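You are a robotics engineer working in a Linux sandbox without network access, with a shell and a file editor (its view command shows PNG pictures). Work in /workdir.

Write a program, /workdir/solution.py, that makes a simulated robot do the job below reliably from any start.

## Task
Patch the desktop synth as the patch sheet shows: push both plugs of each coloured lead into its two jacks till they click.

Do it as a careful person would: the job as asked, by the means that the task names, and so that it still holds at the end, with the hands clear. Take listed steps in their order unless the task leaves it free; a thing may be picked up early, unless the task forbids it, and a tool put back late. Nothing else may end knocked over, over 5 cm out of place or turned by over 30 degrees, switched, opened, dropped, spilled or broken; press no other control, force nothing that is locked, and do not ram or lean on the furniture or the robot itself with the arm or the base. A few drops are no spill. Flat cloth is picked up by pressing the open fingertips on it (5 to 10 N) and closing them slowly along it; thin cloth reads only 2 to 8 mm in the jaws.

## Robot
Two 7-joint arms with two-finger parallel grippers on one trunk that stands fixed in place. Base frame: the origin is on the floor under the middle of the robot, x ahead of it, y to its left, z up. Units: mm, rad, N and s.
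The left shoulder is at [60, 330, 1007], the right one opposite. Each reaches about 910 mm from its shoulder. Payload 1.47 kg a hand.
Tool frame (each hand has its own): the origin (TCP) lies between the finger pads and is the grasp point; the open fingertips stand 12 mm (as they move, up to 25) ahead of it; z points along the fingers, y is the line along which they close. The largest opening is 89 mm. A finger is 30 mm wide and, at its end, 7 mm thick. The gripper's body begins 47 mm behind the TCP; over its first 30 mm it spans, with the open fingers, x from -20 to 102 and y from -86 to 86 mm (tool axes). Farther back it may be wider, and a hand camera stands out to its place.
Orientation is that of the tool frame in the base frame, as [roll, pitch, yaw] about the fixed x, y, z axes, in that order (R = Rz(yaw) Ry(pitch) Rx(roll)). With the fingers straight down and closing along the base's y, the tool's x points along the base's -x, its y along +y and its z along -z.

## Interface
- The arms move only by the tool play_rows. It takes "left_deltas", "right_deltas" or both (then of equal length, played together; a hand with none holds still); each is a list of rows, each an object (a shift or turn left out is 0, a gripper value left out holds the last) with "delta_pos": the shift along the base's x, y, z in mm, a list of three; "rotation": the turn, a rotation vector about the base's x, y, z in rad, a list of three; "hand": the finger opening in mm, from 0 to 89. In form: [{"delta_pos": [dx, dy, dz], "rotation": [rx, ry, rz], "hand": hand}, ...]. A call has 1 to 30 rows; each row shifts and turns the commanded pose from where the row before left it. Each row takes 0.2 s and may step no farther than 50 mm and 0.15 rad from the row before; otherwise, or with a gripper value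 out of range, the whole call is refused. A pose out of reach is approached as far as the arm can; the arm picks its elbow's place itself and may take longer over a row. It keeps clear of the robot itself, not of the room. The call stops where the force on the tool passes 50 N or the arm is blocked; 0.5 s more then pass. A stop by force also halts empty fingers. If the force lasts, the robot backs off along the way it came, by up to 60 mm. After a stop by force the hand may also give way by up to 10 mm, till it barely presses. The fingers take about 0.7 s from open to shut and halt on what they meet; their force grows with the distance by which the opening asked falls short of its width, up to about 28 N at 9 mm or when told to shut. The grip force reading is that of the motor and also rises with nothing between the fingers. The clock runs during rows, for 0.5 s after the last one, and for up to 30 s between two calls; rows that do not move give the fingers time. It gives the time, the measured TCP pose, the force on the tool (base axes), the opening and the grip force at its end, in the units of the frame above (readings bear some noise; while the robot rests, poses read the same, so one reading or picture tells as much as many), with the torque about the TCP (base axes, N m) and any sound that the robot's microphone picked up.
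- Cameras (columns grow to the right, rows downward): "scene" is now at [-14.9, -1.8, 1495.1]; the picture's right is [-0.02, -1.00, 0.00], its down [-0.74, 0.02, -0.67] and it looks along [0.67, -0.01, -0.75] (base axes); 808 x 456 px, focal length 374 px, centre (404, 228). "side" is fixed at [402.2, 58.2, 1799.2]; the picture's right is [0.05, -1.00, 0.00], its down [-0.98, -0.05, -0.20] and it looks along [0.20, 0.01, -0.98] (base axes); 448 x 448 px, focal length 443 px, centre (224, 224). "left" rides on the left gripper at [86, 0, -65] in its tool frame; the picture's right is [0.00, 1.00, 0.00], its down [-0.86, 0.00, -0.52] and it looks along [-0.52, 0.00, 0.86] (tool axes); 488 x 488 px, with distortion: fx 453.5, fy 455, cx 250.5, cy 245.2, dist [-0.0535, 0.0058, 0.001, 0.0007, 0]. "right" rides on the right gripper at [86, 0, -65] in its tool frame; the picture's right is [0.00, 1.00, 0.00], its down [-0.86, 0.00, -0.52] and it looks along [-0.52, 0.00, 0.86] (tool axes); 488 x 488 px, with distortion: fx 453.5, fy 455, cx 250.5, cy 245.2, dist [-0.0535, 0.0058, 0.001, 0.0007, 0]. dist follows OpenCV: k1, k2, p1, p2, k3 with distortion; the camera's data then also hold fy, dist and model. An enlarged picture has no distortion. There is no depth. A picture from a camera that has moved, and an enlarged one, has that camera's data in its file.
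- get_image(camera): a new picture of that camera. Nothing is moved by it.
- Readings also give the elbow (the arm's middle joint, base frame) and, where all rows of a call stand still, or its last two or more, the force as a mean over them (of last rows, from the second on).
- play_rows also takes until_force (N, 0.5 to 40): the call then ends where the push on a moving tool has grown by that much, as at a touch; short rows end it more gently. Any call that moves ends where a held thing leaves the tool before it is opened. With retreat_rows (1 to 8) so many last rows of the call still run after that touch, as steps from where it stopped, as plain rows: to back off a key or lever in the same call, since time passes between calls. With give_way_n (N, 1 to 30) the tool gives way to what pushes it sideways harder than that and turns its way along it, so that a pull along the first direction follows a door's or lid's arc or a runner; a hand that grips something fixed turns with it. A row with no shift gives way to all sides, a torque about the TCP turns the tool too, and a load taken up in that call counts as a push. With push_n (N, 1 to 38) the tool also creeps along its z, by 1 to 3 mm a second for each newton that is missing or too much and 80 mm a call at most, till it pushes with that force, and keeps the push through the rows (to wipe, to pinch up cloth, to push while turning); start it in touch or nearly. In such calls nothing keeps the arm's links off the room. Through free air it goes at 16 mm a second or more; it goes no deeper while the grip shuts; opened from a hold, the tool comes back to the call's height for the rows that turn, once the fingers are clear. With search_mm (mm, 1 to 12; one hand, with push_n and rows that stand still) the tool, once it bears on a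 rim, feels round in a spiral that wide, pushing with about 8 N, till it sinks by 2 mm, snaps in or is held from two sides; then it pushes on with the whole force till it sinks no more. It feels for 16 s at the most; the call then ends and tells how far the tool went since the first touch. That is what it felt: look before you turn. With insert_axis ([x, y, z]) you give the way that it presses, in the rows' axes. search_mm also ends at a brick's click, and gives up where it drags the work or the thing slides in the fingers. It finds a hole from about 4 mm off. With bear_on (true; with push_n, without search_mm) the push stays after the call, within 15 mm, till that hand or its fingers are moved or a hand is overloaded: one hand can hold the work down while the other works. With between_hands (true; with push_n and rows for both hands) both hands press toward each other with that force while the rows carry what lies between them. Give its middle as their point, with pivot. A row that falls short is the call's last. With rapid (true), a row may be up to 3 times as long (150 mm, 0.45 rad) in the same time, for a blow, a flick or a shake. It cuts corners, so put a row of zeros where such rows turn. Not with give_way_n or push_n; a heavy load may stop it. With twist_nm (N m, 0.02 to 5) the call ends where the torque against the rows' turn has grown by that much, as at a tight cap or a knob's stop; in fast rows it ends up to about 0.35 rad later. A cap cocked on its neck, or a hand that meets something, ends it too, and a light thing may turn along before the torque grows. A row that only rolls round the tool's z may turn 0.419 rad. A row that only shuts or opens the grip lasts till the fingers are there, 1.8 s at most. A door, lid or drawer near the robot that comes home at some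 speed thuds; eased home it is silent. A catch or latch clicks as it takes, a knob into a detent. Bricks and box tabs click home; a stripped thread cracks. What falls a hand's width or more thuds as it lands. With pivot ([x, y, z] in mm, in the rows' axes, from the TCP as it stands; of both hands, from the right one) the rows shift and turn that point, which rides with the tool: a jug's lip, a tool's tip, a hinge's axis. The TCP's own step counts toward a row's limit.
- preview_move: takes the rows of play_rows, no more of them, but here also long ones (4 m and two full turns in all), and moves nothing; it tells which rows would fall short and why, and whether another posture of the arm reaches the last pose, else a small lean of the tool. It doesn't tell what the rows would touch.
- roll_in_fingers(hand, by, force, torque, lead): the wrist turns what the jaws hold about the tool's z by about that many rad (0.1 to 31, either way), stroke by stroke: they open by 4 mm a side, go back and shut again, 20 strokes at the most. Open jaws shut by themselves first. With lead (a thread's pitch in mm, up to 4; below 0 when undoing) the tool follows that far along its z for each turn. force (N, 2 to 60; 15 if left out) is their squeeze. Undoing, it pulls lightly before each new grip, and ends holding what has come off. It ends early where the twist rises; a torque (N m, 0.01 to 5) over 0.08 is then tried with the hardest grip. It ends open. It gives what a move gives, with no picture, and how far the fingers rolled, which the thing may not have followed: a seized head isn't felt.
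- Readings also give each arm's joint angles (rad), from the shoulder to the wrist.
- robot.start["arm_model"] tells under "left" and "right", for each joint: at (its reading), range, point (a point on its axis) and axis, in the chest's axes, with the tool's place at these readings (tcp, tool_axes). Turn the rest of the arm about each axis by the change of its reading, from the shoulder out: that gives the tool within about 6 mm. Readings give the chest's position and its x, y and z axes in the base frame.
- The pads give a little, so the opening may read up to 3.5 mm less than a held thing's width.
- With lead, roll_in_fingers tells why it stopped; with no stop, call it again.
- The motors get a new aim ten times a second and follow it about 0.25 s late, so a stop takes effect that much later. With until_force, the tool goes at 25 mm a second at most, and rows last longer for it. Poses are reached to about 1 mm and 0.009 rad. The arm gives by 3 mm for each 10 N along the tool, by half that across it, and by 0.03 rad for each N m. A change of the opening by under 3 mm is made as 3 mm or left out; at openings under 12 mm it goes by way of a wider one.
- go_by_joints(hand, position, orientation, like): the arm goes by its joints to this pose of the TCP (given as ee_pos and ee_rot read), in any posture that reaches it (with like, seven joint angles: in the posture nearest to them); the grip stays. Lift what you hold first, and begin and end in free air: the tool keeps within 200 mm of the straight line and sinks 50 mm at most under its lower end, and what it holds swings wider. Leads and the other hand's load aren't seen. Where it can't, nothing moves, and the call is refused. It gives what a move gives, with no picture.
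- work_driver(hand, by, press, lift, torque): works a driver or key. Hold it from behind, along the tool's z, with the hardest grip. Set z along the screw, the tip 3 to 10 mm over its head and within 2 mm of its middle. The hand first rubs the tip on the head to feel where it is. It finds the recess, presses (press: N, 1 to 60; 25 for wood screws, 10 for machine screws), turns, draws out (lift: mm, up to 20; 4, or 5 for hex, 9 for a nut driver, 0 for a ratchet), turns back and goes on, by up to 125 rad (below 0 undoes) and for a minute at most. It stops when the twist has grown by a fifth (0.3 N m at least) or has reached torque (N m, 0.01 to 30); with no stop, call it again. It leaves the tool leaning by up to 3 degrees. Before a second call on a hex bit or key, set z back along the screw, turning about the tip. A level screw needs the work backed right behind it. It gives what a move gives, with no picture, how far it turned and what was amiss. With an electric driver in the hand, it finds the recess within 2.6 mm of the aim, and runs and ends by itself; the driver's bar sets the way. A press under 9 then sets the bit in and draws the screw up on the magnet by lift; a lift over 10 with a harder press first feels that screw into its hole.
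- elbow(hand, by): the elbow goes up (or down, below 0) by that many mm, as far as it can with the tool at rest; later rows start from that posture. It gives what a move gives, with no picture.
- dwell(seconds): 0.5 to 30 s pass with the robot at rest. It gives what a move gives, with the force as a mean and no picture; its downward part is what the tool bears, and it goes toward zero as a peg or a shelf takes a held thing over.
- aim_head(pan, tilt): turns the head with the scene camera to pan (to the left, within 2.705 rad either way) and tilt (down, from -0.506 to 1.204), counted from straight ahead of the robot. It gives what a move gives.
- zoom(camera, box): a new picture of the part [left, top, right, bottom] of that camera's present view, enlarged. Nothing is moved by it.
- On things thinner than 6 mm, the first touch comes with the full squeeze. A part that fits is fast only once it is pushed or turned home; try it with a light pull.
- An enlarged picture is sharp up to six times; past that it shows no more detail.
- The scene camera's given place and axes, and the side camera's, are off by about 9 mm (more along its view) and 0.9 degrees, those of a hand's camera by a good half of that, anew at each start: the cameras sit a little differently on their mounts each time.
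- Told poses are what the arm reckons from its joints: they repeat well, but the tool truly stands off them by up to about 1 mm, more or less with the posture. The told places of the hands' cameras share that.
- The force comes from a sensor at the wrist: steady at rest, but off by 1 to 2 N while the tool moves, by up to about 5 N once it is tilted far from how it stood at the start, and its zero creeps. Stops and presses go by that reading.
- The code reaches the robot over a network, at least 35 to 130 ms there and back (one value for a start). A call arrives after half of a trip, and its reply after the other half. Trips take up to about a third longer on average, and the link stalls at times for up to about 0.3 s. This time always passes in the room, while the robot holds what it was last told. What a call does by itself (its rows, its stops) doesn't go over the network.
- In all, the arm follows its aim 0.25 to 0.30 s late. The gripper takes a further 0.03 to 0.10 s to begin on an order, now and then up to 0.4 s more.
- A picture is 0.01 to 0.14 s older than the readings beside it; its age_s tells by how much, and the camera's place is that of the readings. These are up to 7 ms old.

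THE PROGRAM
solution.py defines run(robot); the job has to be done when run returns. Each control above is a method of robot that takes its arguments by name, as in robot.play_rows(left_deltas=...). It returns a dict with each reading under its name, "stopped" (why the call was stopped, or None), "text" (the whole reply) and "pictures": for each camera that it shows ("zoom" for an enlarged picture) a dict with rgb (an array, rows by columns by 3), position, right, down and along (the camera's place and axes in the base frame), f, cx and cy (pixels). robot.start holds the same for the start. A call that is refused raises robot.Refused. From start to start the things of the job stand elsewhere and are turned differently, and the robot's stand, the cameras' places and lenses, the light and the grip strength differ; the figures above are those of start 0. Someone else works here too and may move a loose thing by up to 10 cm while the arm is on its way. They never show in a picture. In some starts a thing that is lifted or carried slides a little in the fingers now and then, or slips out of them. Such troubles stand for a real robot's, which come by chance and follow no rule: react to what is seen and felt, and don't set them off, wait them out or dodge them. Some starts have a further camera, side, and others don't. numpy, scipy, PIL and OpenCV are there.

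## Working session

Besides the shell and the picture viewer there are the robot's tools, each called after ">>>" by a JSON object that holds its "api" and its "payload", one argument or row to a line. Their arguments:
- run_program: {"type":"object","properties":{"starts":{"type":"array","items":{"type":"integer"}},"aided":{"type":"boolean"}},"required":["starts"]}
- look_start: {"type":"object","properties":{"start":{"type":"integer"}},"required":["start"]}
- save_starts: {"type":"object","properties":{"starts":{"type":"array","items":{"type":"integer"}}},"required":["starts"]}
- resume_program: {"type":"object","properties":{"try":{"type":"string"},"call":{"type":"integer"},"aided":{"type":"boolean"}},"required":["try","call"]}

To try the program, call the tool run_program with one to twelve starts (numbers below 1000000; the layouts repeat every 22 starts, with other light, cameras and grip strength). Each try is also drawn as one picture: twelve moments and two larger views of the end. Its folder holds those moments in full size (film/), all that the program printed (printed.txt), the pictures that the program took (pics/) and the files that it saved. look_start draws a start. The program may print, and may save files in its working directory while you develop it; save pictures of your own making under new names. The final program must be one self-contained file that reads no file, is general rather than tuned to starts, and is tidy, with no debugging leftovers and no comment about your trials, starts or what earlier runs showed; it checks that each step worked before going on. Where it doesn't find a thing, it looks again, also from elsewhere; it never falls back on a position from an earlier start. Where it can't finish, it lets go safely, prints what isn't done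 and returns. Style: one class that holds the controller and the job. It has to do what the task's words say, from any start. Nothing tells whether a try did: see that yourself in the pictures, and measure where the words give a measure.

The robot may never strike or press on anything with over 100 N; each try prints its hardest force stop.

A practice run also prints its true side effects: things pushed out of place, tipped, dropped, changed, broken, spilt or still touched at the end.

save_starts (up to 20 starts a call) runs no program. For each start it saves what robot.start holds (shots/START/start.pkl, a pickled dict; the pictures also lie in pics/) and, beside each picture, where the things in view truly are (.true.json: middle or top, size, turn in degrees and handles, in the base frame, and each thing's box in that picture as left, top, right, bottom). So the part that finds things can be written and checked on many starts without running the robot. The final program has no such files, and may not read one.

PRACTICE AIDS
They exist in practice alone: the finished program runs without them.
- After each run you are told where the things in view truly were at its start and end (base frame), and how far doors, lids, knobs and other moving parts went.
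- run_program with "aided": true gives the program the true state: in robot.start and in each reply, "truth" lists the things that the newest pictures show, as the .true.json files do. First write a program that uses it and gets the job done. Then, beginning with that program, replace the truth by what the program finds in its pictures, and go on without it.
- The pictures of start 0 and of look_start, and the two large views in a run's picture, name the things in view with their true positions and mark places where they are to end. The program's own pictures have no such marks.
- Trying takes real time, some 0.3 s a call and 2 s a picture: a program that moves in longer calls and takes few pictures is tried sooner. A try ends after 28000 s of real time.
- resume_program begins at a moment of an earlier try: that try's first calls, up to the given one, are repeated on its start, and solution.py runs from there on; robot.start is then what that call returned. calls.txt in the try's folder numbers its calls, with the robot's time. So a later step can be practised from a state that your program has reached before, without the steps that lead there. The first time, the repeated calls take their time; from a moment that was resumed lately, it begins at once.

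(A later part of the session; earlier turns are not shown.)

```bash
cd /workdir && ls && wc -l src/*.py && cat src/a_head.py src/b_see.py
```

```text
__pycache__
base.py
base2.py
base3.py
build.sh
colstat.py
dev.py
exp.py
geo.py
jack.py
kin.py
masks.py
mont.py
pics
plug.py
runs
shots
solution.py
src
start0
t.py
v
  115 src/a_head.py
  167 src/b_see.py
  149 src/c_plug.py
  328 src/d_arm.py
   99 src/e_plan.py
  268 src/f_act.py
  105 src/g_job.py
   10 src/y_dbg.py
   12 src/z_run.py
 1253 total
"""Patches the desktop synth as its patch sheet shows."""
import itertools
from collections import namedtuple

import cv2
import numpy as np
from scipy.optimize import least_squares
from scipy.spatial.distance import cdist
from scipy.spatial.transform import Rotation

UP = np.array([0.0, 0.0, 1.0])
HANDS = ("left", "right")

# Hue range (degrees) and range of saturation of each lead.
COLOURS = {
    "red": (-9, 10, 0.66, 1.01), "orange": (14, 40, 0.66, 1.01), "yellow": (42, 68, 0.48, 1.01),
    "green": (100, 160, 0.33, 1.01), "blue": (198, 238, 0.45, 1.01), "purple": (250, 294, 0.38, 1.01),
    "pink": (-54, -3, 0.22, 0.66),
}

# The synth in its own axes (mm): right, away and up from the middle of its front row.
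PITCH, ROW_GAP, SYNTH_HEIGHT = 42.0, 50.0, 58.0
JACKS = np.array([[(k % 8 - 3.5) * PITCH, k // 8 * ROW_GAP, 0.0] for k in range(16)])

# A plug (mm). Its place is its shoulder, where the pin leaves the barrel; its axis points along the pin.
RADIUS, BARREL, CONE, PIN = 7.0, 30.0, 10.0, 30.0
Plug = namedtuple("Plug", "shoulder axis")

# The hand in its own axes (mm).
FINGER_TIP, FINGER_HALF, OPEN, AJAR = 25.0, 15.0, 89.0, 24.0
CAMERA_EYE = np.array([86.0, 0.0, -65.0])
CAMERA_AXES = np.column_stack([[0, 1, 0], [-0.8567, 0, -0.5158], [-0.5158, 0, 0.8567]])

# A way to take a plug: the tool's pose, the side it comes from and the plug in the tool's axes.
Grasp = namedtuple("Grasp", "position rotation side held")


def unit(v):
    v = np.asarray(v, float)
    return v / np.linalg.norm(v, axis=-1, keepdims=True)


def frame(z, x):
    """The rotation with this z axis and its x axis as near to x as can be."""
    z = unit(z)
    x = unit(x - z * np.dot(x, z))
    return np.column_stack([x, np.cross(z, x), z])


def turn(vector):
    return cv2.Rodrigues(np.asarray(vector, float))[0]


def turn_between(start, end):
    return Rotation.from_matrix(end @ start.T).as_rotvec()


def heading(angle):
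    return np.array([np.cos(angle), np.sin(angle), 0.0])


def synth_axes(yaw):
    return np.column_stack([heading(yaw - np.pi / 2), heading(yaw), UP])


def project(view, points):
    """Pixels and depths of points in a picture."""
    local = (np.asarray(points, float) - view["eye"]) @ view["axes"]
    depth = np.maximum(local[..., 2], 1e-3)
    x, y = local[..., 0] / depth, local[..., 1] / depth
    k1, k2, p1, p2, k3 = view["dist"]
    r2 = np.minimum(x * x + y * y, 2.0)
    gain = 1 + r2 * (k1 + r2 * (k2 + r2 * k3))
    x, y = x * gain + 2 * p1 * x * y + p2 * (r2 + 2 * x * x), y * gain + p1 * (r2 + 2 * y * y) + 2 * p2 * x * y
    return np.stack([view["cx"] + view["f"] * x, view["cy"] + view["fy"] * y], -1), depth


def sample(image, pixels, outside=0.0):
    """The values of a one-channel image at an array of pixels."""
    flat = np.clip(pixels, -1e4, 1e4).astype(np.float32).reshape(-1, 2)
    padded = np.resize(flat, (-(-len(flat) // 512), 512, 2))
    values = cv2.remap(image, padded, None, cv2.INTER_LINEAR, borderValue=outside)
    return values.ravel()[:len(flat)].reshape(pixels.shape[:-1])


def plane_grid(origin, axes, across, along, step):
    a, b = np.meshgrid(np.arange(across[0], across[1] + step / 2, step), np.arange(along[0], along[1] + step / 2, step))
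    return origin + a[..., None] * axes[:, 0] + b[..., None] * axes[:, 1]


class Setback(Exception):
    """A step did not work out and has to be tried anew."""


class Patcher:
    """Drives the robot and does the job: each lead goes to its front jack first, then to its back jack."""

    def __init__(self, robot):
        self.robot = robot
        self.state = robot.start
        self.models = robot.start["arm_model"]
        self.pan = robot.start["head pan, tilt"][0]
        self.aim = {hand: self.pose(hand) for hand in HANDS}
        self.mounts = {hand: np.zeros(6) for hand in HANDS}
        self.hull = self.tool_hull()
        self.hand = None          # the arm at work; the other one is parked
        self.held = None          # the plug in its fingers, in the tool's axes
        self.synth = None         # [x, y, z, yaw] of the synth's front row
        self.synth_by_hand = {}   # the same as each arm measures it
        self.free_width = (-300.0, 300.0)
        self.patch = {}
        self.loose = {}           # for each colour its loose plugs as last seen
        self.seated = set()
        self.heard = ""

    # ---- pictures ----

    @staticmethod
    def develop(picture):
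        """A picture's camera data with its grey, hue, saturation and value, free of colour cast."""
        rgb = cv2.GaussianBlur(np.asarray(picture["rgb"], np.float32), (0, 0), 0.7) + 1
        top = rgb.max(2)
        neutral = rgb[(rgb.min(2) > 0.72 * top) & (top > 30) & (top < 235)]
        if len(neutral) > 500:
            rgb /= np.median(neutral / neutral.mean(1, keepdims=True), 0)
        hue, saturation, value = cv2.split(cv2.cvtColor(rgb, cv2.COLOR_RGB2HSV))
        axes = np.column_stack([picture["right"], picture["down"], picture["along"]])
        return {"grey": rgb.mean(2), "hue": (hue + 60) % 360 - 60, "saturation": saturation, "value": value,
                "rgb": picture["rgb"],  #dbg
                "eye": np.array(picture["position"], float), "axes": axes, "f": picture["f"],
                "fy": picture.get("fy", picture["f"]), "cx": picture["cx"], "cy": picture["cy"],
                "dist": picture.get("dist", np.zeros(5))}

    @staticmethod
    def remounted(view, mount):
        """The view with its camera shifted and turned on its mount."""
        return dict(view, eye=view["eye"] + view["axes"] @ mount[:3], axes=view["axes"] @ turn(mount[3:]))

    @staticmethod
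    def mask(view, colour):
        if colour not in view:
            low, high, least, most = COLOURS[colour]
            hue, saturation = view["hue"], view["saturation"]
            chroma = saturation * view["value"] * ((hue > low) & (hue < high))
            core = chroma * ((saturation > least) & (saturation < most) & (chroma > 7))
            peak = cv2.dilate(cv2.morphologyEx(core, cv2.MORPH_OPEN, np.ones((2, 2))), np.ones((5, 5)))
            found = (peak > 0) & (chroma > 0.45 * peak)
            view[colour] = cv2.morphologyEx(found.astype(np.float32), cv2.MORPH_CLOSE, np.ones((3, 3)))
        return view[colour]

    # ---- finding the synth ----

    @staticmethod
    def panel_pattern(step):
        """How the synth's top looks from above: light panel, dark strip, knobs, jacks and rim."""
        u, v, _ = np.moveaxis(plane_grid(np.zeros(3), np.eye(3), (-192, 192), (-48, 132), step), -1, 0)
        column = (u % PITCH) - PITCH / 2
        light = (abs(u) < 180) & (v > -35) & ~((abs(u) < 171) & (v > 23) & (v < 64.5))
        light &= (abs(u) > 168) | ((np.hypot(column, v - 108) > 10) & (np.hypot(column, v) > 6))
        return cv2.GaussianBlur(light.astype(np.float32), (0, 0), 0.8)

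    def match_panel(self, view, centre, span, heights, yaws, step):
        """The best fit (score, [x, y, z, yaw]) of the panel's pattern within span of centre."""
        pattern = self.panel_pattern(step)
        shade = cv2.GaussianBlur(np.sqrt(view["grey"]), (0, 0), 0.3 * step * view["f"] / project(view, centre)[1])
        best = (-1.0, None)
        for height in heights:
            sight = centre - view["eye"]
            middle = view["eye"] + sight * (height - view["eye"][2]) / sight[2]
            for yaw in yaws:
                grid = plane_grid(middle, synth_axes(yaw), (-192 - span, 192 + span), (-48 - span, 132 + span), step)
                flat = sample(shade, project(view, grid)[0], float(shade.mean()))
                _, score, _, (column, row) = cv2.minMaxLoc(cv2.matchTemplate(flat, pattern, cv2.TM_CCOEFF_NORMED))
                if score > best[0]:
                    best = (score, np.append(grid[row, column] + synth_axes(yaw) @ [192, 48, 0], yaw))
        return best

    def find_panel(self, view):
        """The synth's pose anywhere in a wide view, at desk height and facing the robot."""
        along = view["axes"][:, 2]
        centre = view["eye"] + along * (800 - view["eye"][2]) / along[2]
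        yaws = np.arctan2(along[1], along[0]) + np.radians(np.arange(-40, 41, 4))
        return self.match_panel(view, centre, 360, (740, 790, 840), yaws, 4.0)

    def refine_panel(self, view, pose, rise):
        yaws = pose[3] + np.radians(np.arange(-3, 3.1, 0.75))
        return self.match_panel(view, pose[:3], 45, pose[2] + rise * np.linspace(-1, 1, 9), yaws, 1.5)

    @staticmethod
    def ring_pattern(row, step):
        radius, shades = ((9, [0, 0.7, 1, 0.3, 1]), (6, [0, 0.7, 0.05, 0.1, 0.05]))[row]
        half = int(radius / step)
        fine = np.arange(-half * 4 - 1.5, half * 4 + 2) * step / 4
        ring = np.float32(shades)[np.digitize(np.hypot(*np.meshgrid(fine, fine)), [3.8, 4.4, 5.6, 7.7])]
        return cv2.GaussianBlur(cv2.resize(ring, (2 * half + 1,) * 2, interpolation=cv2.INTER_AREA), (0, 0), 1.0)

    def find_jacks(self, view, pose, span=16.0, step=0.4):
        """The numbers of the empty jacks in view and their places in the panel's plane."""
        axes = synth_axes(pose[3])
        grid = plane_grid(pose[:3], axes, (-190, 190), (-40, 90), step)
        flat = sample(view["grey"], project(view, grid)[0])
        flat += np.random.default_rng(0).normal(0, 1, flat.shape).astype(np.float32)
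        scores = []
        for row in (0, 1):
            ring = self.ring_pattern(row, step)
            scores.append(np.pad(cv2.matchTemplate(flat, ring, cv2.TM_CCOEFF_NORMED), len(ring) // 2))
        cells = np.rint((JACKS[:, 1::-1] + [40, 190]) / step).astype(int)
        reach = int(span / step)
        votes = [np.clip(cv2.dilate(score, np.ones((9, 9))) - 0.4, 0, 1) for score in scores]
        total = cv2.blur(sum(votes[k // 8][r - reach:r + reach + 1, c - reach:c + reach + 1]
                             for k, (r, c) in enumerate(cells)), (5, 5))
        cells += np.array(np.unravel_index(total.argmax(), total.shape)) - reach
        numbers, places = [], []
        for k, (r, c) in enumerate(cells):
            near = scores[k // 8][r - 9:r + 10, c - 9:c + 10]
            i, j = np.unravel_index(near.argmax(), near.shape)
            if near[i, j] > 0.63 and 0 < i < 18 and 0 < j < 18:
                peak = [0.5 * (a - b) / (a - 2 * m + b - 1e-9) for a, m, b in (near[i, j - 1:j + 2], near[i - 1:i + 2, j])]
                numbers.append(k)
                places.append(grid[r + i - 9, c + j - 9] + axes[:, :2] @ peak * step)
        return numbers, np.reshape(places, (-1, 3))

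    def adjust(self, sightings, pose, mount):
        """The synth's pose and the camera's mount that fit the jacks' pixels in several views best."""
        def misfit(x):
            jacks = x[:3] + JACKS @ synth_axes(x[3]).T
            errors = [project(self.remounted(view, x[4:]), jacks[numbers])[0] - pixels
                      for view, numbers, pixels in sightings]
            return np.concatenate([np.concatenate(errors).ravel(), x[4:7] / 6, x[7:] / 0.012])

        scale = [1, 1, 1, 0.003, 1, 1, 1, 0.003, 0.003, 0.003]
        fit = least_squares(misfit, np.append(pose, mount), x_scale=scale, loss="soft_l1")
        return fit.x[:4], fit.x[4:], np.median(abs(fit.fun))

    # ---- reading the sheet ----

    def read_sheet(self, view, pose):
        """For each colour its front and its back jack, or None if the drawing is not clear."""
        right, away, _ = synth_axes(pose[3]).T
        grid = plane_grid(pose[:3] + 200 * away, np.column_stack([right, unit(UP + 0.2 * away)]), (-300, 300), (40, 380), 0.5)
        pixels = project(view, grid)[0]
        grey = cv2.GaussianBlur(sample(view["grey"], pixels), (0, 0), 1.5)
        hub = cv2.morphologyEx(grey, cv2.MORPH_BLACKHAT, cv2.getStructuringElement(cv2.MORPH_ELLIPSE, (21, 21)))
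        u, v = np.meshgrid(np.arange(-28, 29) / 2, np.arange(-28, 29) / 2)
        radius = np.hypot(u, v)
        zones = [radius < 1.6, (radius > 4) & (radius < 6.5), (radius > 11.5) & (radius < 14)]
        middle, band, beyond = (np.float32(zone) / zone.sum() for zone in zones)
        rings = {}
        for colour in COLOURS:
            value = sample(self.mask(view, colour) * view["value"], pixels)
            cover = cv2.filter2D(np.float32(value > 0), -1, band - beyond)
            dip = 1 - cv2.filter2D(value, -1, middle) / (cv2.filter2D(value, -1, band) + 1)
            score = np.where(cover > 0.65, cover * dip, 0)
            spots = []
            for _ in range(2):
                _, best, _, spot = cv2.minMaxLoc(score)
                cv2.circle(score, spot, 40, 0, -1)
                spots += [spot] * (best > 0.25)
            if len(spots) == 2:
                rings[colour] = sorted(spots, key=lambda spot: spot[1])
        if len(rings) < len(COLOURS):
            return None
        rows = np.array(list(rings.values()), float).transpose(1, 0, 2)
        columns = []
        for row in rows:
            offsets = row[:, 0] - row[:, 0].min()
            steps = offsets / np.median(np.diff(np.sort(offsets)))
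            order = np.argsort(steps)
            gaps = np.diff(steps[order])
            if abs(gaps - np.rint(gaps)).max() > 0.3 or gaps.min() < 0.5:
                return None
            column = np.zeros(len(row), int)
            column[order[1:]] = np.cumsum(np.rint(gaps))
            if column.max() == 6:
                pace = (row[order[-1]] - row[order[0]]) / 6
                spare = sample(hub, np.array([row[order[0]] - pace, row[order[-1]] + pace]))
                column += int(spare[0] > spare[1])
            columns.append(column)
        if np.max(columns) > 7:
            return None
        return {colour: (int(front), 8 + int(back)) for colour, front, back in zip(rings, *columns)}
```

```bash
cd /workdir && cat src/c_plug.py src/d_arm.py
```

```text
    # ---- finding plugs ----

    def likeness(self, view, colour, centres, axes):
        """How well barrels with these middles and axes match the coloured shape in a view, up to 1."""
        pixel, depth = project(view, centres)
        sight = unit(centres - view["eye"])
        flat = project(view, centres + axes)[0] - pixel + 1e-6
        along = unit(flat)
        across = along[..., ::-1] * [1, -1]
        cosine = abs((sight * axes).sum(-1))[..., None]
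        sine = np.sqrt(1 - np.minimum(cosine, 1) ** 2)
        # Probes: weight, length seen from the side, length seen end on, fixed length, sideways offset.
        probes = np.array([(1, 15 * t, 5 * t, -2 * t, w) for t in (-1, -0.5, 0, 0.5, 1) for w in (-5, 0, 5)]
                          + [(-1, 15 * t, 0, 0, w) for t in (-1, -0.5, 0, 0.5, 1) for w in (-9.5, 9.5)]
                          + [(-1, 15, 5, 2.5, w) for w in (-5, 5)] + [(-1, -15, -2.5, -3, w) for w in (-6.5, 6.5)]
                          + [(-2, 15, 7, gap, 0) for gap in (2.5, 7, 13)]
                          + [(2, -15, -7, -2.5, 0), (2, -24, -3, -2, 0), (1, -30, -3, -2, 0)])
        weight, side, end, fixed, offset = probes.T
        spots = (sine * side + cosine * end + fixed)[..., None] * along[..., None, :] + offset[:, None] * across[..., None, :]
        scale = view["f"] / depth * np.sqrt(np.linalg.norm(centres - view["eye"], axis=-1) / depth)
        seen = sample(self.mask(view, colour), pixel[..., None, :] + spots * scale[..., None, None])
        return seen @ weight / weight[weight > 0].sum()

    def guess_plugs(self, views, colour, points, directions):
        """Rough (score, plug) pairs, best first, with barrels at some of the points."""
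        thickness = np.full(len(points), RADIUS)
        for view in views:
            pixels, depth = project(view, points)
            inner = cv2.distanceTransform(self.mask(view, colour).astype(np.uint8), cv2.DIST_L2, 3)
            girth = sample(inner, pixels) * depth / view["f"]
            thickness = np.minimum(thickness, np.where(girth > 11, 0, girth))
        order = np.argsort(-thickness)[:np.count_nonzero(thickness > 3.2)]
        seeds = []
        while len(order) and len(seeds) < 60:
            seeds.append(points[order[0]])
            order = order[np.linalg.norm(points[order] - seeds[-1], axis=1) > 5.5]
        guesses = []
        for seed in seeds:
            centres = seed + np.array([-3.0, 0, 3])[:, None, None] * directions
            axes = np.broadcast_to(directions, centres.shape)
            scores = np.mean([self.likeness(view, colour, centres, axes) for view in views], 0)
            best = np.unravel_index(scores.argmax(), scores.shape)
            guesses.append((scores[best], Plug(centres[best] + axes[best] * BARREL / 2, axes[best])))
        return self.distinct(guesses, 0.4)

    @staticmethod
    def spine(plug, start=-BARREL - CONE, end=PIN):
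        """Points along a plug's axis."""
        return plug.shoulder + np.arange(start, end + 0.1, 2.5)[:, None] * plug.axis

    def distinct(self, guesses, least):
        """The guesses that score at least that and do not run through a better one."""
        kept = []
        for score, plug in sorted(guesses, key=lambda guess: -guess[0]):
            body = self.spine(plug, -BARREL, 0)
            if score > least and all(cdist(body, self.spine(other, end=0)).min() > 9 for _, other in kept):
                kept.append((score, plug))
        return kept

    @staticmethod
    def outline(eye, plug):
        """Points on the edge of a plug's coloured part as seen from eye, and the way outward at each."""
        shoulder, axis = plug
        height = (eye - shoulder) @ axis
        toward = eye - shoulder - axis * height
        distance = np.linalg.norm(toward) + 1e-6
        toward = toward / distance
        side = np.cross(axis, toward)
        points, normals = [], []
        flanks = [(s, RADIUS) for s in np.linspace(2 - BARREL, -2, 7)] + [(-BARREL - 4.5, 3.7), (-BARREL - 7.5, 3.3)]
        for station, radius in flanks:
            lean = min(radius / distance, 1)
            for sign in (-1, 1):
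                points.append((station, radius * lean, sign * radius * np.sqrt(1 - lean ** 2)))
                normals.append((0, 0, sign))
        for station, out, offsets in ((0, 1, (4.2, 5, 5.8)), (-BARREL, -1, (5.3, 6))):
            rim = -1 if (height - station) * out > 0 else 1
            for offset in offsets + tuple(-o for o in offsets):
                depth = np.sqrt(RADIUS ** 2 - offset ** 2)
                slant = abs(height - station) / distance * offset / depth
                points.append((station, rim * depth, offset))
                normals.append(unit([out * np.hypot(height - station, distance) / distance, 0, slant * 0.7]))
        basis = np.array([axis, toward, side])
        return shoulder + np.array(points) @ basis, np.array(normals) @ basis

    def edges(self, view, colour, plug, reach):
        """Where the colour ends near each point of the outline: pixels, outward ways and weights."""
        points, normals = self.outline(view["eye"], plug)
        pixels, depth = project(view, points)
        scale = view["f"] / depth.mean()
        out = unit(project(view, points + normals)[0] - pixels + 1e-9)
        steps = np.linspace(-reach - 1, reach + 1, 33)
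        widths = np.linspace(-0.4, 0.4, 3)
        spots = steps[:, None, None] * out[:, None, None] + widths[:, None] * (out[:, ::-1] * [1, -1])[:, None, None]
        spots = pixels[:, None, None] + spots * scale
        inside = sample(self.mask(view, colour), spots).mean(2)
        chroma = sample(view["saturation"] * view["value"], spots).mean(2)
        gain = np.cumsum(inside - 0.5, 1)
        rough = gain.argmax(1)
        weight = np.clip((gain.max(1) * 2 - gain[:, -1]) / 4 - 3, 0, 1) * (rough > 2) * (rough < 30)
        fall = np.maximum(-np.gradient(chroma, axis=1), 0) ** 2
        fall *= abs(steps - steps[rough, None]) < max(1.6 / scale, 0.5)
        found = (fall @ steps + 1e-3 * steps[rough]) / (fall.sum(1) + 1e-3)
        return pixels + out * found[:, None] * scale, out / scale, weight

    def fit_plug(self, views, colour, plug, prior=None):
        """The plug moved until its outline lies on the colour's edges in all views."""
        for reach in (3.5, 2.5, 1.5, 1.0):
            marks = [self.edges(view, colour, plug, reach) for view in views]
            middle, start = plug.shoulder - plug.axis * BARREL / 2, plug.axis
            sideways = frame(start, np.array([0.31, 0.53, 0.79]))[:, :2]

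            def moved(x):
                axis = unit(start + sideways @ x[3:] / BARREL)
                return Plug(middle + x[:3] + axis * BARREL / 2, axis)

            def misfit(x):
                errors = [x * 0.15] + ([prior(moved(x))] if prior else [])
                for view, (pixels, out, weight) in zip(views, marks):
                    off = ((project(view, self.outline(view["eye"], moved(x))[0])[0] - pixels) * out).sum(1) / (0.15 * reach)
                    errors.append(weight * off / (1 + off * off) ** 0.25)
                return np.concatenate(errors)

            x = np.zeros(5)
            for _ in range(3):
                error = misfit(x)
                slopes = np.array([misfit(x + d) - error for d in np.eye(5) * 1e-3]).T / 1e-3
                x -= 0.8 * np.linalg.lstsq(slopes, error, rcond=None)[0]
            plug = moved(x)
        middle = plug.shoulder - plug.axis * BARREL / 2
        return np.mean([self.likeness(view, colour, middle, plug.axis) for view in views]), plug

    def find_plugs(self, views, colour, centre, span, table):
        """The (score, plug) pairs of one colour round centre, in any attitude, best first."""
        across, heights = np.arange(-span, span + 1, 3.0), np.arange(table + 7, table + 140, 3.0)
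        points = np.stack(np.meshgrid(centre[0] + across, centre[1] + across, heights), -1).reshape(-1, 3)
        rise = np.linspace(-1, 1, 260)
        angle = np.arange(len(rise)) * np.pi * (3 - np.sqrt(5))
        directions = np.column_stack([np.cos(angle) * np.sqrt(1 - rise ** 2), np.sin(angle) * np.sqrt(1 - rise ** 2), rise])
        guesses = self.guess_plugs(views, colour, points, directions)[:5]
        return self.distinct([self.fit_resting(views, colour, plug, table) for _, plug in guesses], 0.6)

    def fit_resting(self, views, colour, plug, table):
        """As fit_plug, knowing that a barrel that touches the table all along lies level."""
        score, plug = self.fit_plug(views, colour, plug)
        if (plug.shoulder - plug.axis * BARREL / 2)[2] < table + RADIUS + 2 and abs(plug.axis[2]) < 0.2:
            return self.fit_plug(views, colour, plug, lambda level: level.axis[2:] * 600)
        return score, plug

    # ---- the arm's kinematics and the room it has ----

    def forward(self, hand, joints):
        """The tool's position and rotation and the joints' points and axes at these angles."""
        model = self.models[hand]
        rotation, shift, points, axes = np.eye(3), np.array(self.state["chest position"], float), [], []
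        for point, axis, angle in zip(np.array(model["point"]), unit(model["axis"]), joints - np.array(model["at"])):
            points.append(rotation @ point + shift)
            axes.append(rotation @ axis)
            rotation = rotation @ turn(axis * angle)
            shift = points[-1] - rotation @ point
        return rotation @ model["tcp"] + shift, rotation @ model["tool_axes"], np.array(points), np.array(axes)

    def shoulder(self, hand):
        return np.add(self.state["chest position"], self.models[hand]["point"][0])

    def posture(self, hand, position, rotation):
        """Elbow-up joint angles for a tool pose, well within their ranges, or None."""
        low, high = np.array(self.models[hand]["range"]).T + [[0.27], [-0.27]]
        low[3], high[3] = 0.72, 2.9
        wrist = position - rotation[:, 2] * 247 - self.shoulder(hand)
        if np.linalg.norm(wrist) > 720:
            return None
        bearing = np.arctan2(wrist[1], wrist[0])
        pitch = np.arctan2(rotation[:, 2] @ heading(bearing), -rotation[2, 2])
        joints = np.array([bearing * self.models[hand]["axis"][0][2], 0.5, 0, 1.5, 0, 1.0 - pitch, 0])
        _, rest, _, axes = self.forward(hand, joints)
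        joints[6] = np.arctan2(np.cross(rest[:, 0], rotation[:, 0]) @ axes[6], rest[:, 0] @ rotation[:, 0])
        for _ in range(40):
            joints = np.clip(joints, low, high)
            now, turned, points, axes = self.forward(hand, joints)
            error = np.append((position - now) / 300, turn_between(turned, rotation))
            if np.linalg.norm(error) < 2e-3:
                return joints if abs(joints[2]) < 0.9 else None
            slopes = np.vstack([np.cross(axes, now - points).T / 300, axes.T])
            weights = np.array([1, 1, 0.25, 1, 1, 1, 1]) * np.where((joints <= low) | (joints >= high), 0.05, 1)
            change = weights * (slopes.T @ np.linalg.solve((slopes * weights) @ slopes.T + 1e-3 * np.eye(6), error))
            joints = joints + change * min(1, 0.3 / abs(change).max())
        return None

    @staticmethod
    def tool_hull():
        """Points on the hand with its fingers ajar; the first eight are the corners of the fingertips."""
        inner = AJAR / 2
        slices = [(FINGER_TIP, 15, inner + 7), (17, 15, inner + 13), (5, 15, inner + 13), (-10, 15, inner + 14),
                  (-22, 13, inner + 19), (-33, 12, 48), (-45, 12, 65), (-60, 12, 62), (-47, 20, 45), (-60, 25, 52),
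                  (-80, 31, 52), (-110, 38, 52), (-150, 38, 46), (-175, 36, 52)]
        points = [(x, y, FINGER_TIP) for x in (-15, 15) for y in (-inner - 7, -inner, inner, inner + 7)]
        for z, half, width in slices[1:]:
            points += [(x, y, z) for x in (-half, half) for y in np.linspace(-width, width, 2 + int(width // 6))
                       if abs(y) >= inner or z < -20]
        points += [(x, y, z) for x, z in ((79, -81), (99, -68), (113, -90), (93, -102)) for y in (-14, 0, 14)]
        points += [(45 * np.cos(a), 45 * np.sin(a), z) for a in np.arange(8) * np.pi / 4 for z in (-210, -250)]
        return np.array(points, float)

    def place(self, local):
        """Base-frame position of a point given in the synth's axes."""
        return self.synth[:3] + np.asarray(local, float) @ synth_axes(self.synth[3]).T

    def local(self, points):
        return (points - self.synth[:3]) @ synth_axes(self.synth[3])

    @property
    def table(self):
        return self.synth[2] - SYNTH_HEIGHT

    def clearances(self, points, cords=False):
        """Each point's distance from the table, the synth, its plugs, the sheet and what may flank the table.

        With cords, the room that the loops of patched leads may take counts too.
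        """
        far = 2000
        left, right = self.free_width
        blocks = [(-196, 196, -37, 135, 2), (-162, 162, 91, 117, 21), (-260, 260, 150, far, 400),
                  (-far, left, -260, far, 85), (right, far, -260, far, 85)]
        for u, v, _ in JACKS[sorted(self.seated)]:
            blocks += [(u - 8, u + 8, v - 8, v + 8, 31), (u - 4, u + 4, v - 4, v + 4, 40)]
            blocks += [(u - 30, u + 30, v - 15, v + 30, 75)] * cords
        u0, u1, v0, v1, top = np.array(blocks, float).T
        u, v, w = np.moveaxis(self.local(points)[..., None], -2, 0)
        gaps = np.stack([np.maximum(u0 - u, u - u1), np.maximum(v0 - v, v - v1), w - top])
        distance = np.linalg.norm(np.maximum(gaps, 0), axis=0) + np.minimum(gaps.max(0), 0)
        return np.minimum(distance.min(-1), w[..., 0] + SYNTH_HEIGHT)

    def room(self, position, rotation, cords=False):
        """The hand's clearance at a pose."""
        return self.clearances(position + self.hull @ rotation.T, cords).min()

    def wrist_room(self, hand, joints):
        _, _, points, axes = self.forward(hand, joints)
        return self.clearances(points[5] + np.outer([-25, 0, 25], axes[5])).min() - 42

    def reaches(self, hand, position, rotation):
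        joints = self.posture(hand, position, rotation)
        return joints is not None and self.wrist_room(hand, joints) > 4

    # ---- moving ----

    def pose(self, hand):
        rotation = Rotation.from_euler("xyz", self.state[hand + "_ee_rot"]).as_matrix()
        return np.array(self.state[hand + "_ee_pos"], float), rotation

    def joints(self, hand):
        return np.array(self.state[hand + "_joint angles"], float)

    def force(self):
        return np.array(self.state[self.hand + "_wrist_force"], float)

    def width(self):
        return self.state[self.hand + "_width"]

    def play(self, path, step=40.0, opening=None, hand=None, **options):
        """Moves through (position, rotation) poses; True if nothing stopped the hand on the way."""
        hand = hand or self.hand
        (position, rotation), rows = self.aim[hand], []
        for goal, turned in path:
            shift, spin = goal - position, turn_between(rotation, turned)
            count = int(max(1, np.ceil(np.linalg.norm(shift) / step), np.ceil(np.linalg.norm(spin) / 0.12)))
            rows += [{"delta_pos": (shift / count).tolist(), "rotation": (spin / count).tolist()} for _ in range(count)]
            position, rotation = goal, turned
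        if opening is not None:
            rows[0]["hand"] = opening
        self.heard = ""
        for first in range(0, len(rows), 30):
            self.state = self.robot.play_rows(**{hand + "_deltas": rows[first:first + 30]}, **options)
            self.heard += "".join(line for line in self.state["text"].splitlines() if line.startswith("heard"))
            self.trace(hand, position, len(rows), options)  #dbg
            if self.state["stopped"] or "out of reach" in self.state["text"]:
                self.aim[hand] = self.pose(hand)
                return False
        self.aim[hand] = position, rotation
        return True

    def move(self, position, rotation=None, **options):
        return self.play([(position, self.aim[self.hand][1] if rotation is None else rotation)], **options)

    def shift(self, offset, **options):
        return self.move(self.aim[self.hand][0] + offset, **options)

    def grip(self, opening):
        self.state = self.robot.play_rows(**{self.hand + "_deltas": [{"hand": opening}]})

    def between(self, hand, first, last):
        """The tool poses on the way from one set of joint angles to another."""
        count = 3 + int(abs(last - first).max() / 0.15)
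        return [self.forward(hand, first + (last - first) * t)[:2] for t in np.linspace(0, 1, count)]

    def swing(self, hand, position, rotation, joints):
        """Goes to a pose by the joints, or by rows along the same way where that is refused."""
        orientation = Rotation.from_matrix(rotation).as_euler("xyz").tolist()
        try:
            self.state = self.robot.go_by_joints(hand=hand, position=position.tolist(), orientation=orientation,
                                                 like=joints.tolist())
            self.trace(hand, position, 0, "joints")  #dbg
        except self.robot.Refused:
            self.log("REFUSED", self.joints(hand), joints)  #dbg
            self.play(self.between(hand, self.joints(hand), joints)[1:-1] + [(position, rotation)], hand=hand)
        if self.state["stopped"] or np.linalg.norm(self.pose(hand)[0] - position) > 8:
            self.aim[hand] = self.pose(hand)
            raise Setback(f"the {hand} arm was stopped on its way")
        self.aim[hand] = position, rotation

    def travel(self, position, rotation, opening=None):
        """Takes the empty hand to a pose in free air, over whatever lies between."""
        hand = self.hand
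        here, turned = self.aim[hand]
        ways = []
        for floor in self.table + np.array([0, 110, 150, 190, 240, 300]):
            start, end = (p + UP * max(0, floor - p[2]) for p in (here, position))
            first = self.joints(hand) if start[2] == here[2] else self.posture(hand, start, turned)
            last = self.posture(hand, end, rotation)
            if first is not None and last is not None:
                rooms = [self.room(*pose, cords=True) for pose in self.between(hand, first, last)]
                ways.append((min(rooms), start, end, last))
                if min(rooms) > 30:
                    break
        if not ways or max(way[0] for way in ways) < 0:
            raise Setback("there is no free way for the arm")
        _, start, end, last = max(ways, key=lambda way: way[0])
        if start[2] > here[2] + 1:
            self.move(start)
        self.swing(hand, end, rotation, last)
        if (opening is not None and abs(opening - self.width()) > 3) or end[2] > position[2]:
            if not self.play([(position, rotation)] * 3, opening=opening):
                raise Setback("the hand was stopped on its way down")

    def parking(self, hand):
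        bearing = self.pan + (0.6 if hand == "left" else -0.6)
        position = self.shoulder(hand) + heading(bearing) * 370 + UP * 90
        return position, frame(-UP, heading(bearing))

    def use(self, hand):
        """Makes this the arm at work (None for neither) and parks the other one."""
        if self.hand not in (None, hand):
            self.travel(*self.parking(self.hand))
        self.hand = hand
        if hand is not None:
            if hand not in self.synth_by_hand:
                self.calibrate()
            self.synth = self.synth_by_hand[hand]

    # ---- looking ----

    def picture(self):
        """A picture from the working hand's camera."""
        picture = self.robot.get_image(camera=self.hand)["pictures"][self.hand]
        return self.remounted(self.develop(picture), self.mounts[self.hand])

    def head_picture(self, points=None):
        """A picture from the head camera, enlarged to these points if there are any."""
        view = self.develop(self.robot.get_image(camera="scene")["pictures"]["scene"])
        if points is None:
            return view
        pixels, size = project(view, points)[0], np.array(view["grey"].shape[::-1])
        corner = np.clip(pixels.min(0), 0, size - 40)
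        box = np.append(corner, np.clip(pixels.max(0), corner + 40, size))
        return self.develop(self.robot.zoom(camera="scene", box=box.astype(int).tolist())["pictures"]["zoom"])

    def viewpoint(self, hand, target, distance, ahead, aside, twist=0.0):
        """A reachable tool pose from which the camera sees target, slanted by these angles (degrees)."""
        reach = target - self.shoulder(hand)
        bearing = np.arctan2(reach[1], reach[0]) + np.radians(twist)
        for more, farther in ((0, 0), (12, 0), (0, 50), (12, 50), (24, 30), (24, 90), (36, 90), (-15, 60)):
            slant = np.radians([ahead + more, aside])
            along = unit(-UP + np.tan(slant[0]) * heading(bearing) + np.tan(slant[1]) * heading(bearing + np.pi / 2))
            rotation = frame(along, heading(bearing - np.pi / 2)) @ CAMERA_AXES.T
            rotation = frame(rotation[:, 2], rotation[:, 0])
            position = target - along * (distance + farther) - rotation @ CAMERA_EYE
            if self.room(position, rotation, cords=True) > 35 and self.reaches(hand, position, rotation):
                return position, rotation
        return None

    def look(self, target, distance, ahead, aside, twist=0.0):
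        pose = self.viewpoint(self.hand, target, distance, ahead, aside, twist)
        if pose is None:
            return None
        self.travel(*pose, opening=OPEN)
        return self.picture()

    def calibrate(self):
        """Measures the synth's pose with the working arm, and its camera's mount along with that."""
        hand = self.hand
        for ahead in (25, 10, 40):
            view = self.look(self.place([0, 35, 0]), 420, ahead, 0)
            score, pose = self.refine_panel(view, self.synth, 32) if view else (0, None)
            if score > 0.6:
                break
        else:
            raise Setback(f"the {hand} camera does not see the synth")
        self.synth, sightings = pose, []
        stations = [None, (0, 280, 20, 0, 0), (-70, 230, 15, 15, 30), (-60, 210, 43, 0, 0), (60, 210, 43, 0, 0),
                    (70, 230, 15, -15, -30), (0, 240, 30, -20, 0), (0, 240, 30, 20, 0), (0, 300, 35, 0, 0)]
        for station in stations:
            view = view if station is None else self.look(self.place([station[0], 20, 0]), *station[1:])
            numbers, places = self.find_jacks(view, self.synth) if view else ([], None)
            if len(numbers) < 3:
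                continue
            plain = dict(view, axes=view["axes"] @ turn(self.mounts[hand][3:]).T)
            plain["eye"] = view["eye"] - plain["axes"] @ self.mounts[hand][:3]
            sightings.append((plain, numbers, project(view, places)[0]))
            pose, mount, misfit = self.adjust(sightings, self.synth, self.mounts[hand])
            self.log("jacks", len(numbers), pose, mount, misfit)  #dbg
            if len(sightings) > 1:
                self.synth, self.mounts[hand] = pose, mount
            if len(sightings) >= 6:
                break
        if len(sightings) < 3 or misfit > 1.5:
            raise Setback(f"the {hand} camera does not make out the jacks")
        self.synth_by_hand[hand] = self.synth

    def find_synth(self):
        """Finds the synth with the head camera, turning the head if need be."""
        tilt = self.state["head pan, tilt"][1]
        for offset in (0, 0.3, -0.3, 0.7, -0.7):
            if offset:
                self.state = self.robot.aim_head(pan=self.pan + offset, tilt=tilt)
            score, pose = self.find_panel(self.head_picture())
            if score > 0.6:
                self.synth = pose
                close = self.head_picture(self.place([(u, v, 0) for u in (-260, 260) for v in (-90, 190)]))
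                score, self.synth = self.refine_panel(close, pose, 40)
                self.log("synth", score, self.synth)  #dbg
                if score > 0.7:
                    return
        raise Setback("the synth was not found")

    def find_patch(self):
        """Reads the sheet with the head camera, or else with a hand's."""
        patch = self.read_sheet(self.head_picture(self.place([(u, 200, w) for u in (-260, 260) for w in (20, 340)])), self.synth)
        for aside in (0, 70, -70):
            if patch is None:
                self.use(self.nearer_hand(self.synth[:3]))
                sight = unit(self.place([0, 200, 170]) - self.place([aside, -150, 330]))
                rotation = frame(sight, synth_axes(self.synth[3])[:, 0]) @ CAMERA_AXES.T
                self.travel(self.place([aside, -150, 330]) - rotation @ CAMERA_EYE, frame(rotation[:, 2], rotation[:, 0]), OPEN)
                patch = self.read_sheet(self.picture(), self.synth)
        if patch is None:
            raise Setback("the patch sheet could not be read")
        self.patch = patch
        self.log("patch", patch)  #dbg

    def survey(self):
        """Notes roughly where the plugs lie on the table, as far as the head camera sees them."""
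        height = RADIUS - SYNTH_HEIGHT
        view = self.head_picture(self.place([(u, v, height) for u in (-470, 470) for v in (-220, 220)]))
        points = plane_grid(self.place([0, 0, height]), synth_axes(self.synth[3]), (-460, 460), (-230, 210), 2.0).reshape(-1, 3)
        box = self.place([(u, v, w) for u in (-200, 200) for v in (-37, 140) for w in (4, -SYNTH_HEIGHT)])
        hidden = np.zeros(view["grey"].shape, np.float32)
        cv2.fillConvexPoly(hidden, cv2.convexHull(project(view, box)[0].astype(np.int32)), 1)
        points = points[sample(hidden, project(view, points)[0]) < 0.5]
        directions = np.array([heading(angle) for angle in np.arange(36) * np.pi / 18])
        for colour in COLOURS:
            guesses = self.guess_plugs([view], colour, points, directions)
            self.loose[colour] = [plug for score, plug in guesses if score > 0.72][:2]
            self.log("survey", colour, [(round(float(s), 2), self.local(p.shoulder).round()) for s, p in guesses[:4]])  #dbg
            plugs = self.loose[colour]
            if len(plugs) == 2 and np.linalg.norm(plugs[0].shoulder - plugs[1].shoulder) < 90:
                self.widen(plugs)

    def widen(self, plugs):
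        """Where plugs lie, the table is free of furniture."""
        across = [self.local(plug.shoulder - plug.axis * BARREL / 2)[0] for plug in plugs]
        self.free_width = (min([self.free_width[0]] + [u - 48 for u in across]),
                           max([self.free_width[1]] + [u + 48 for u in across]))

    def nearer_hand(self, point):
        return min(HANDS, key=lambda hand: np.linalg.norm(point - self.shoulder(hand)))
```

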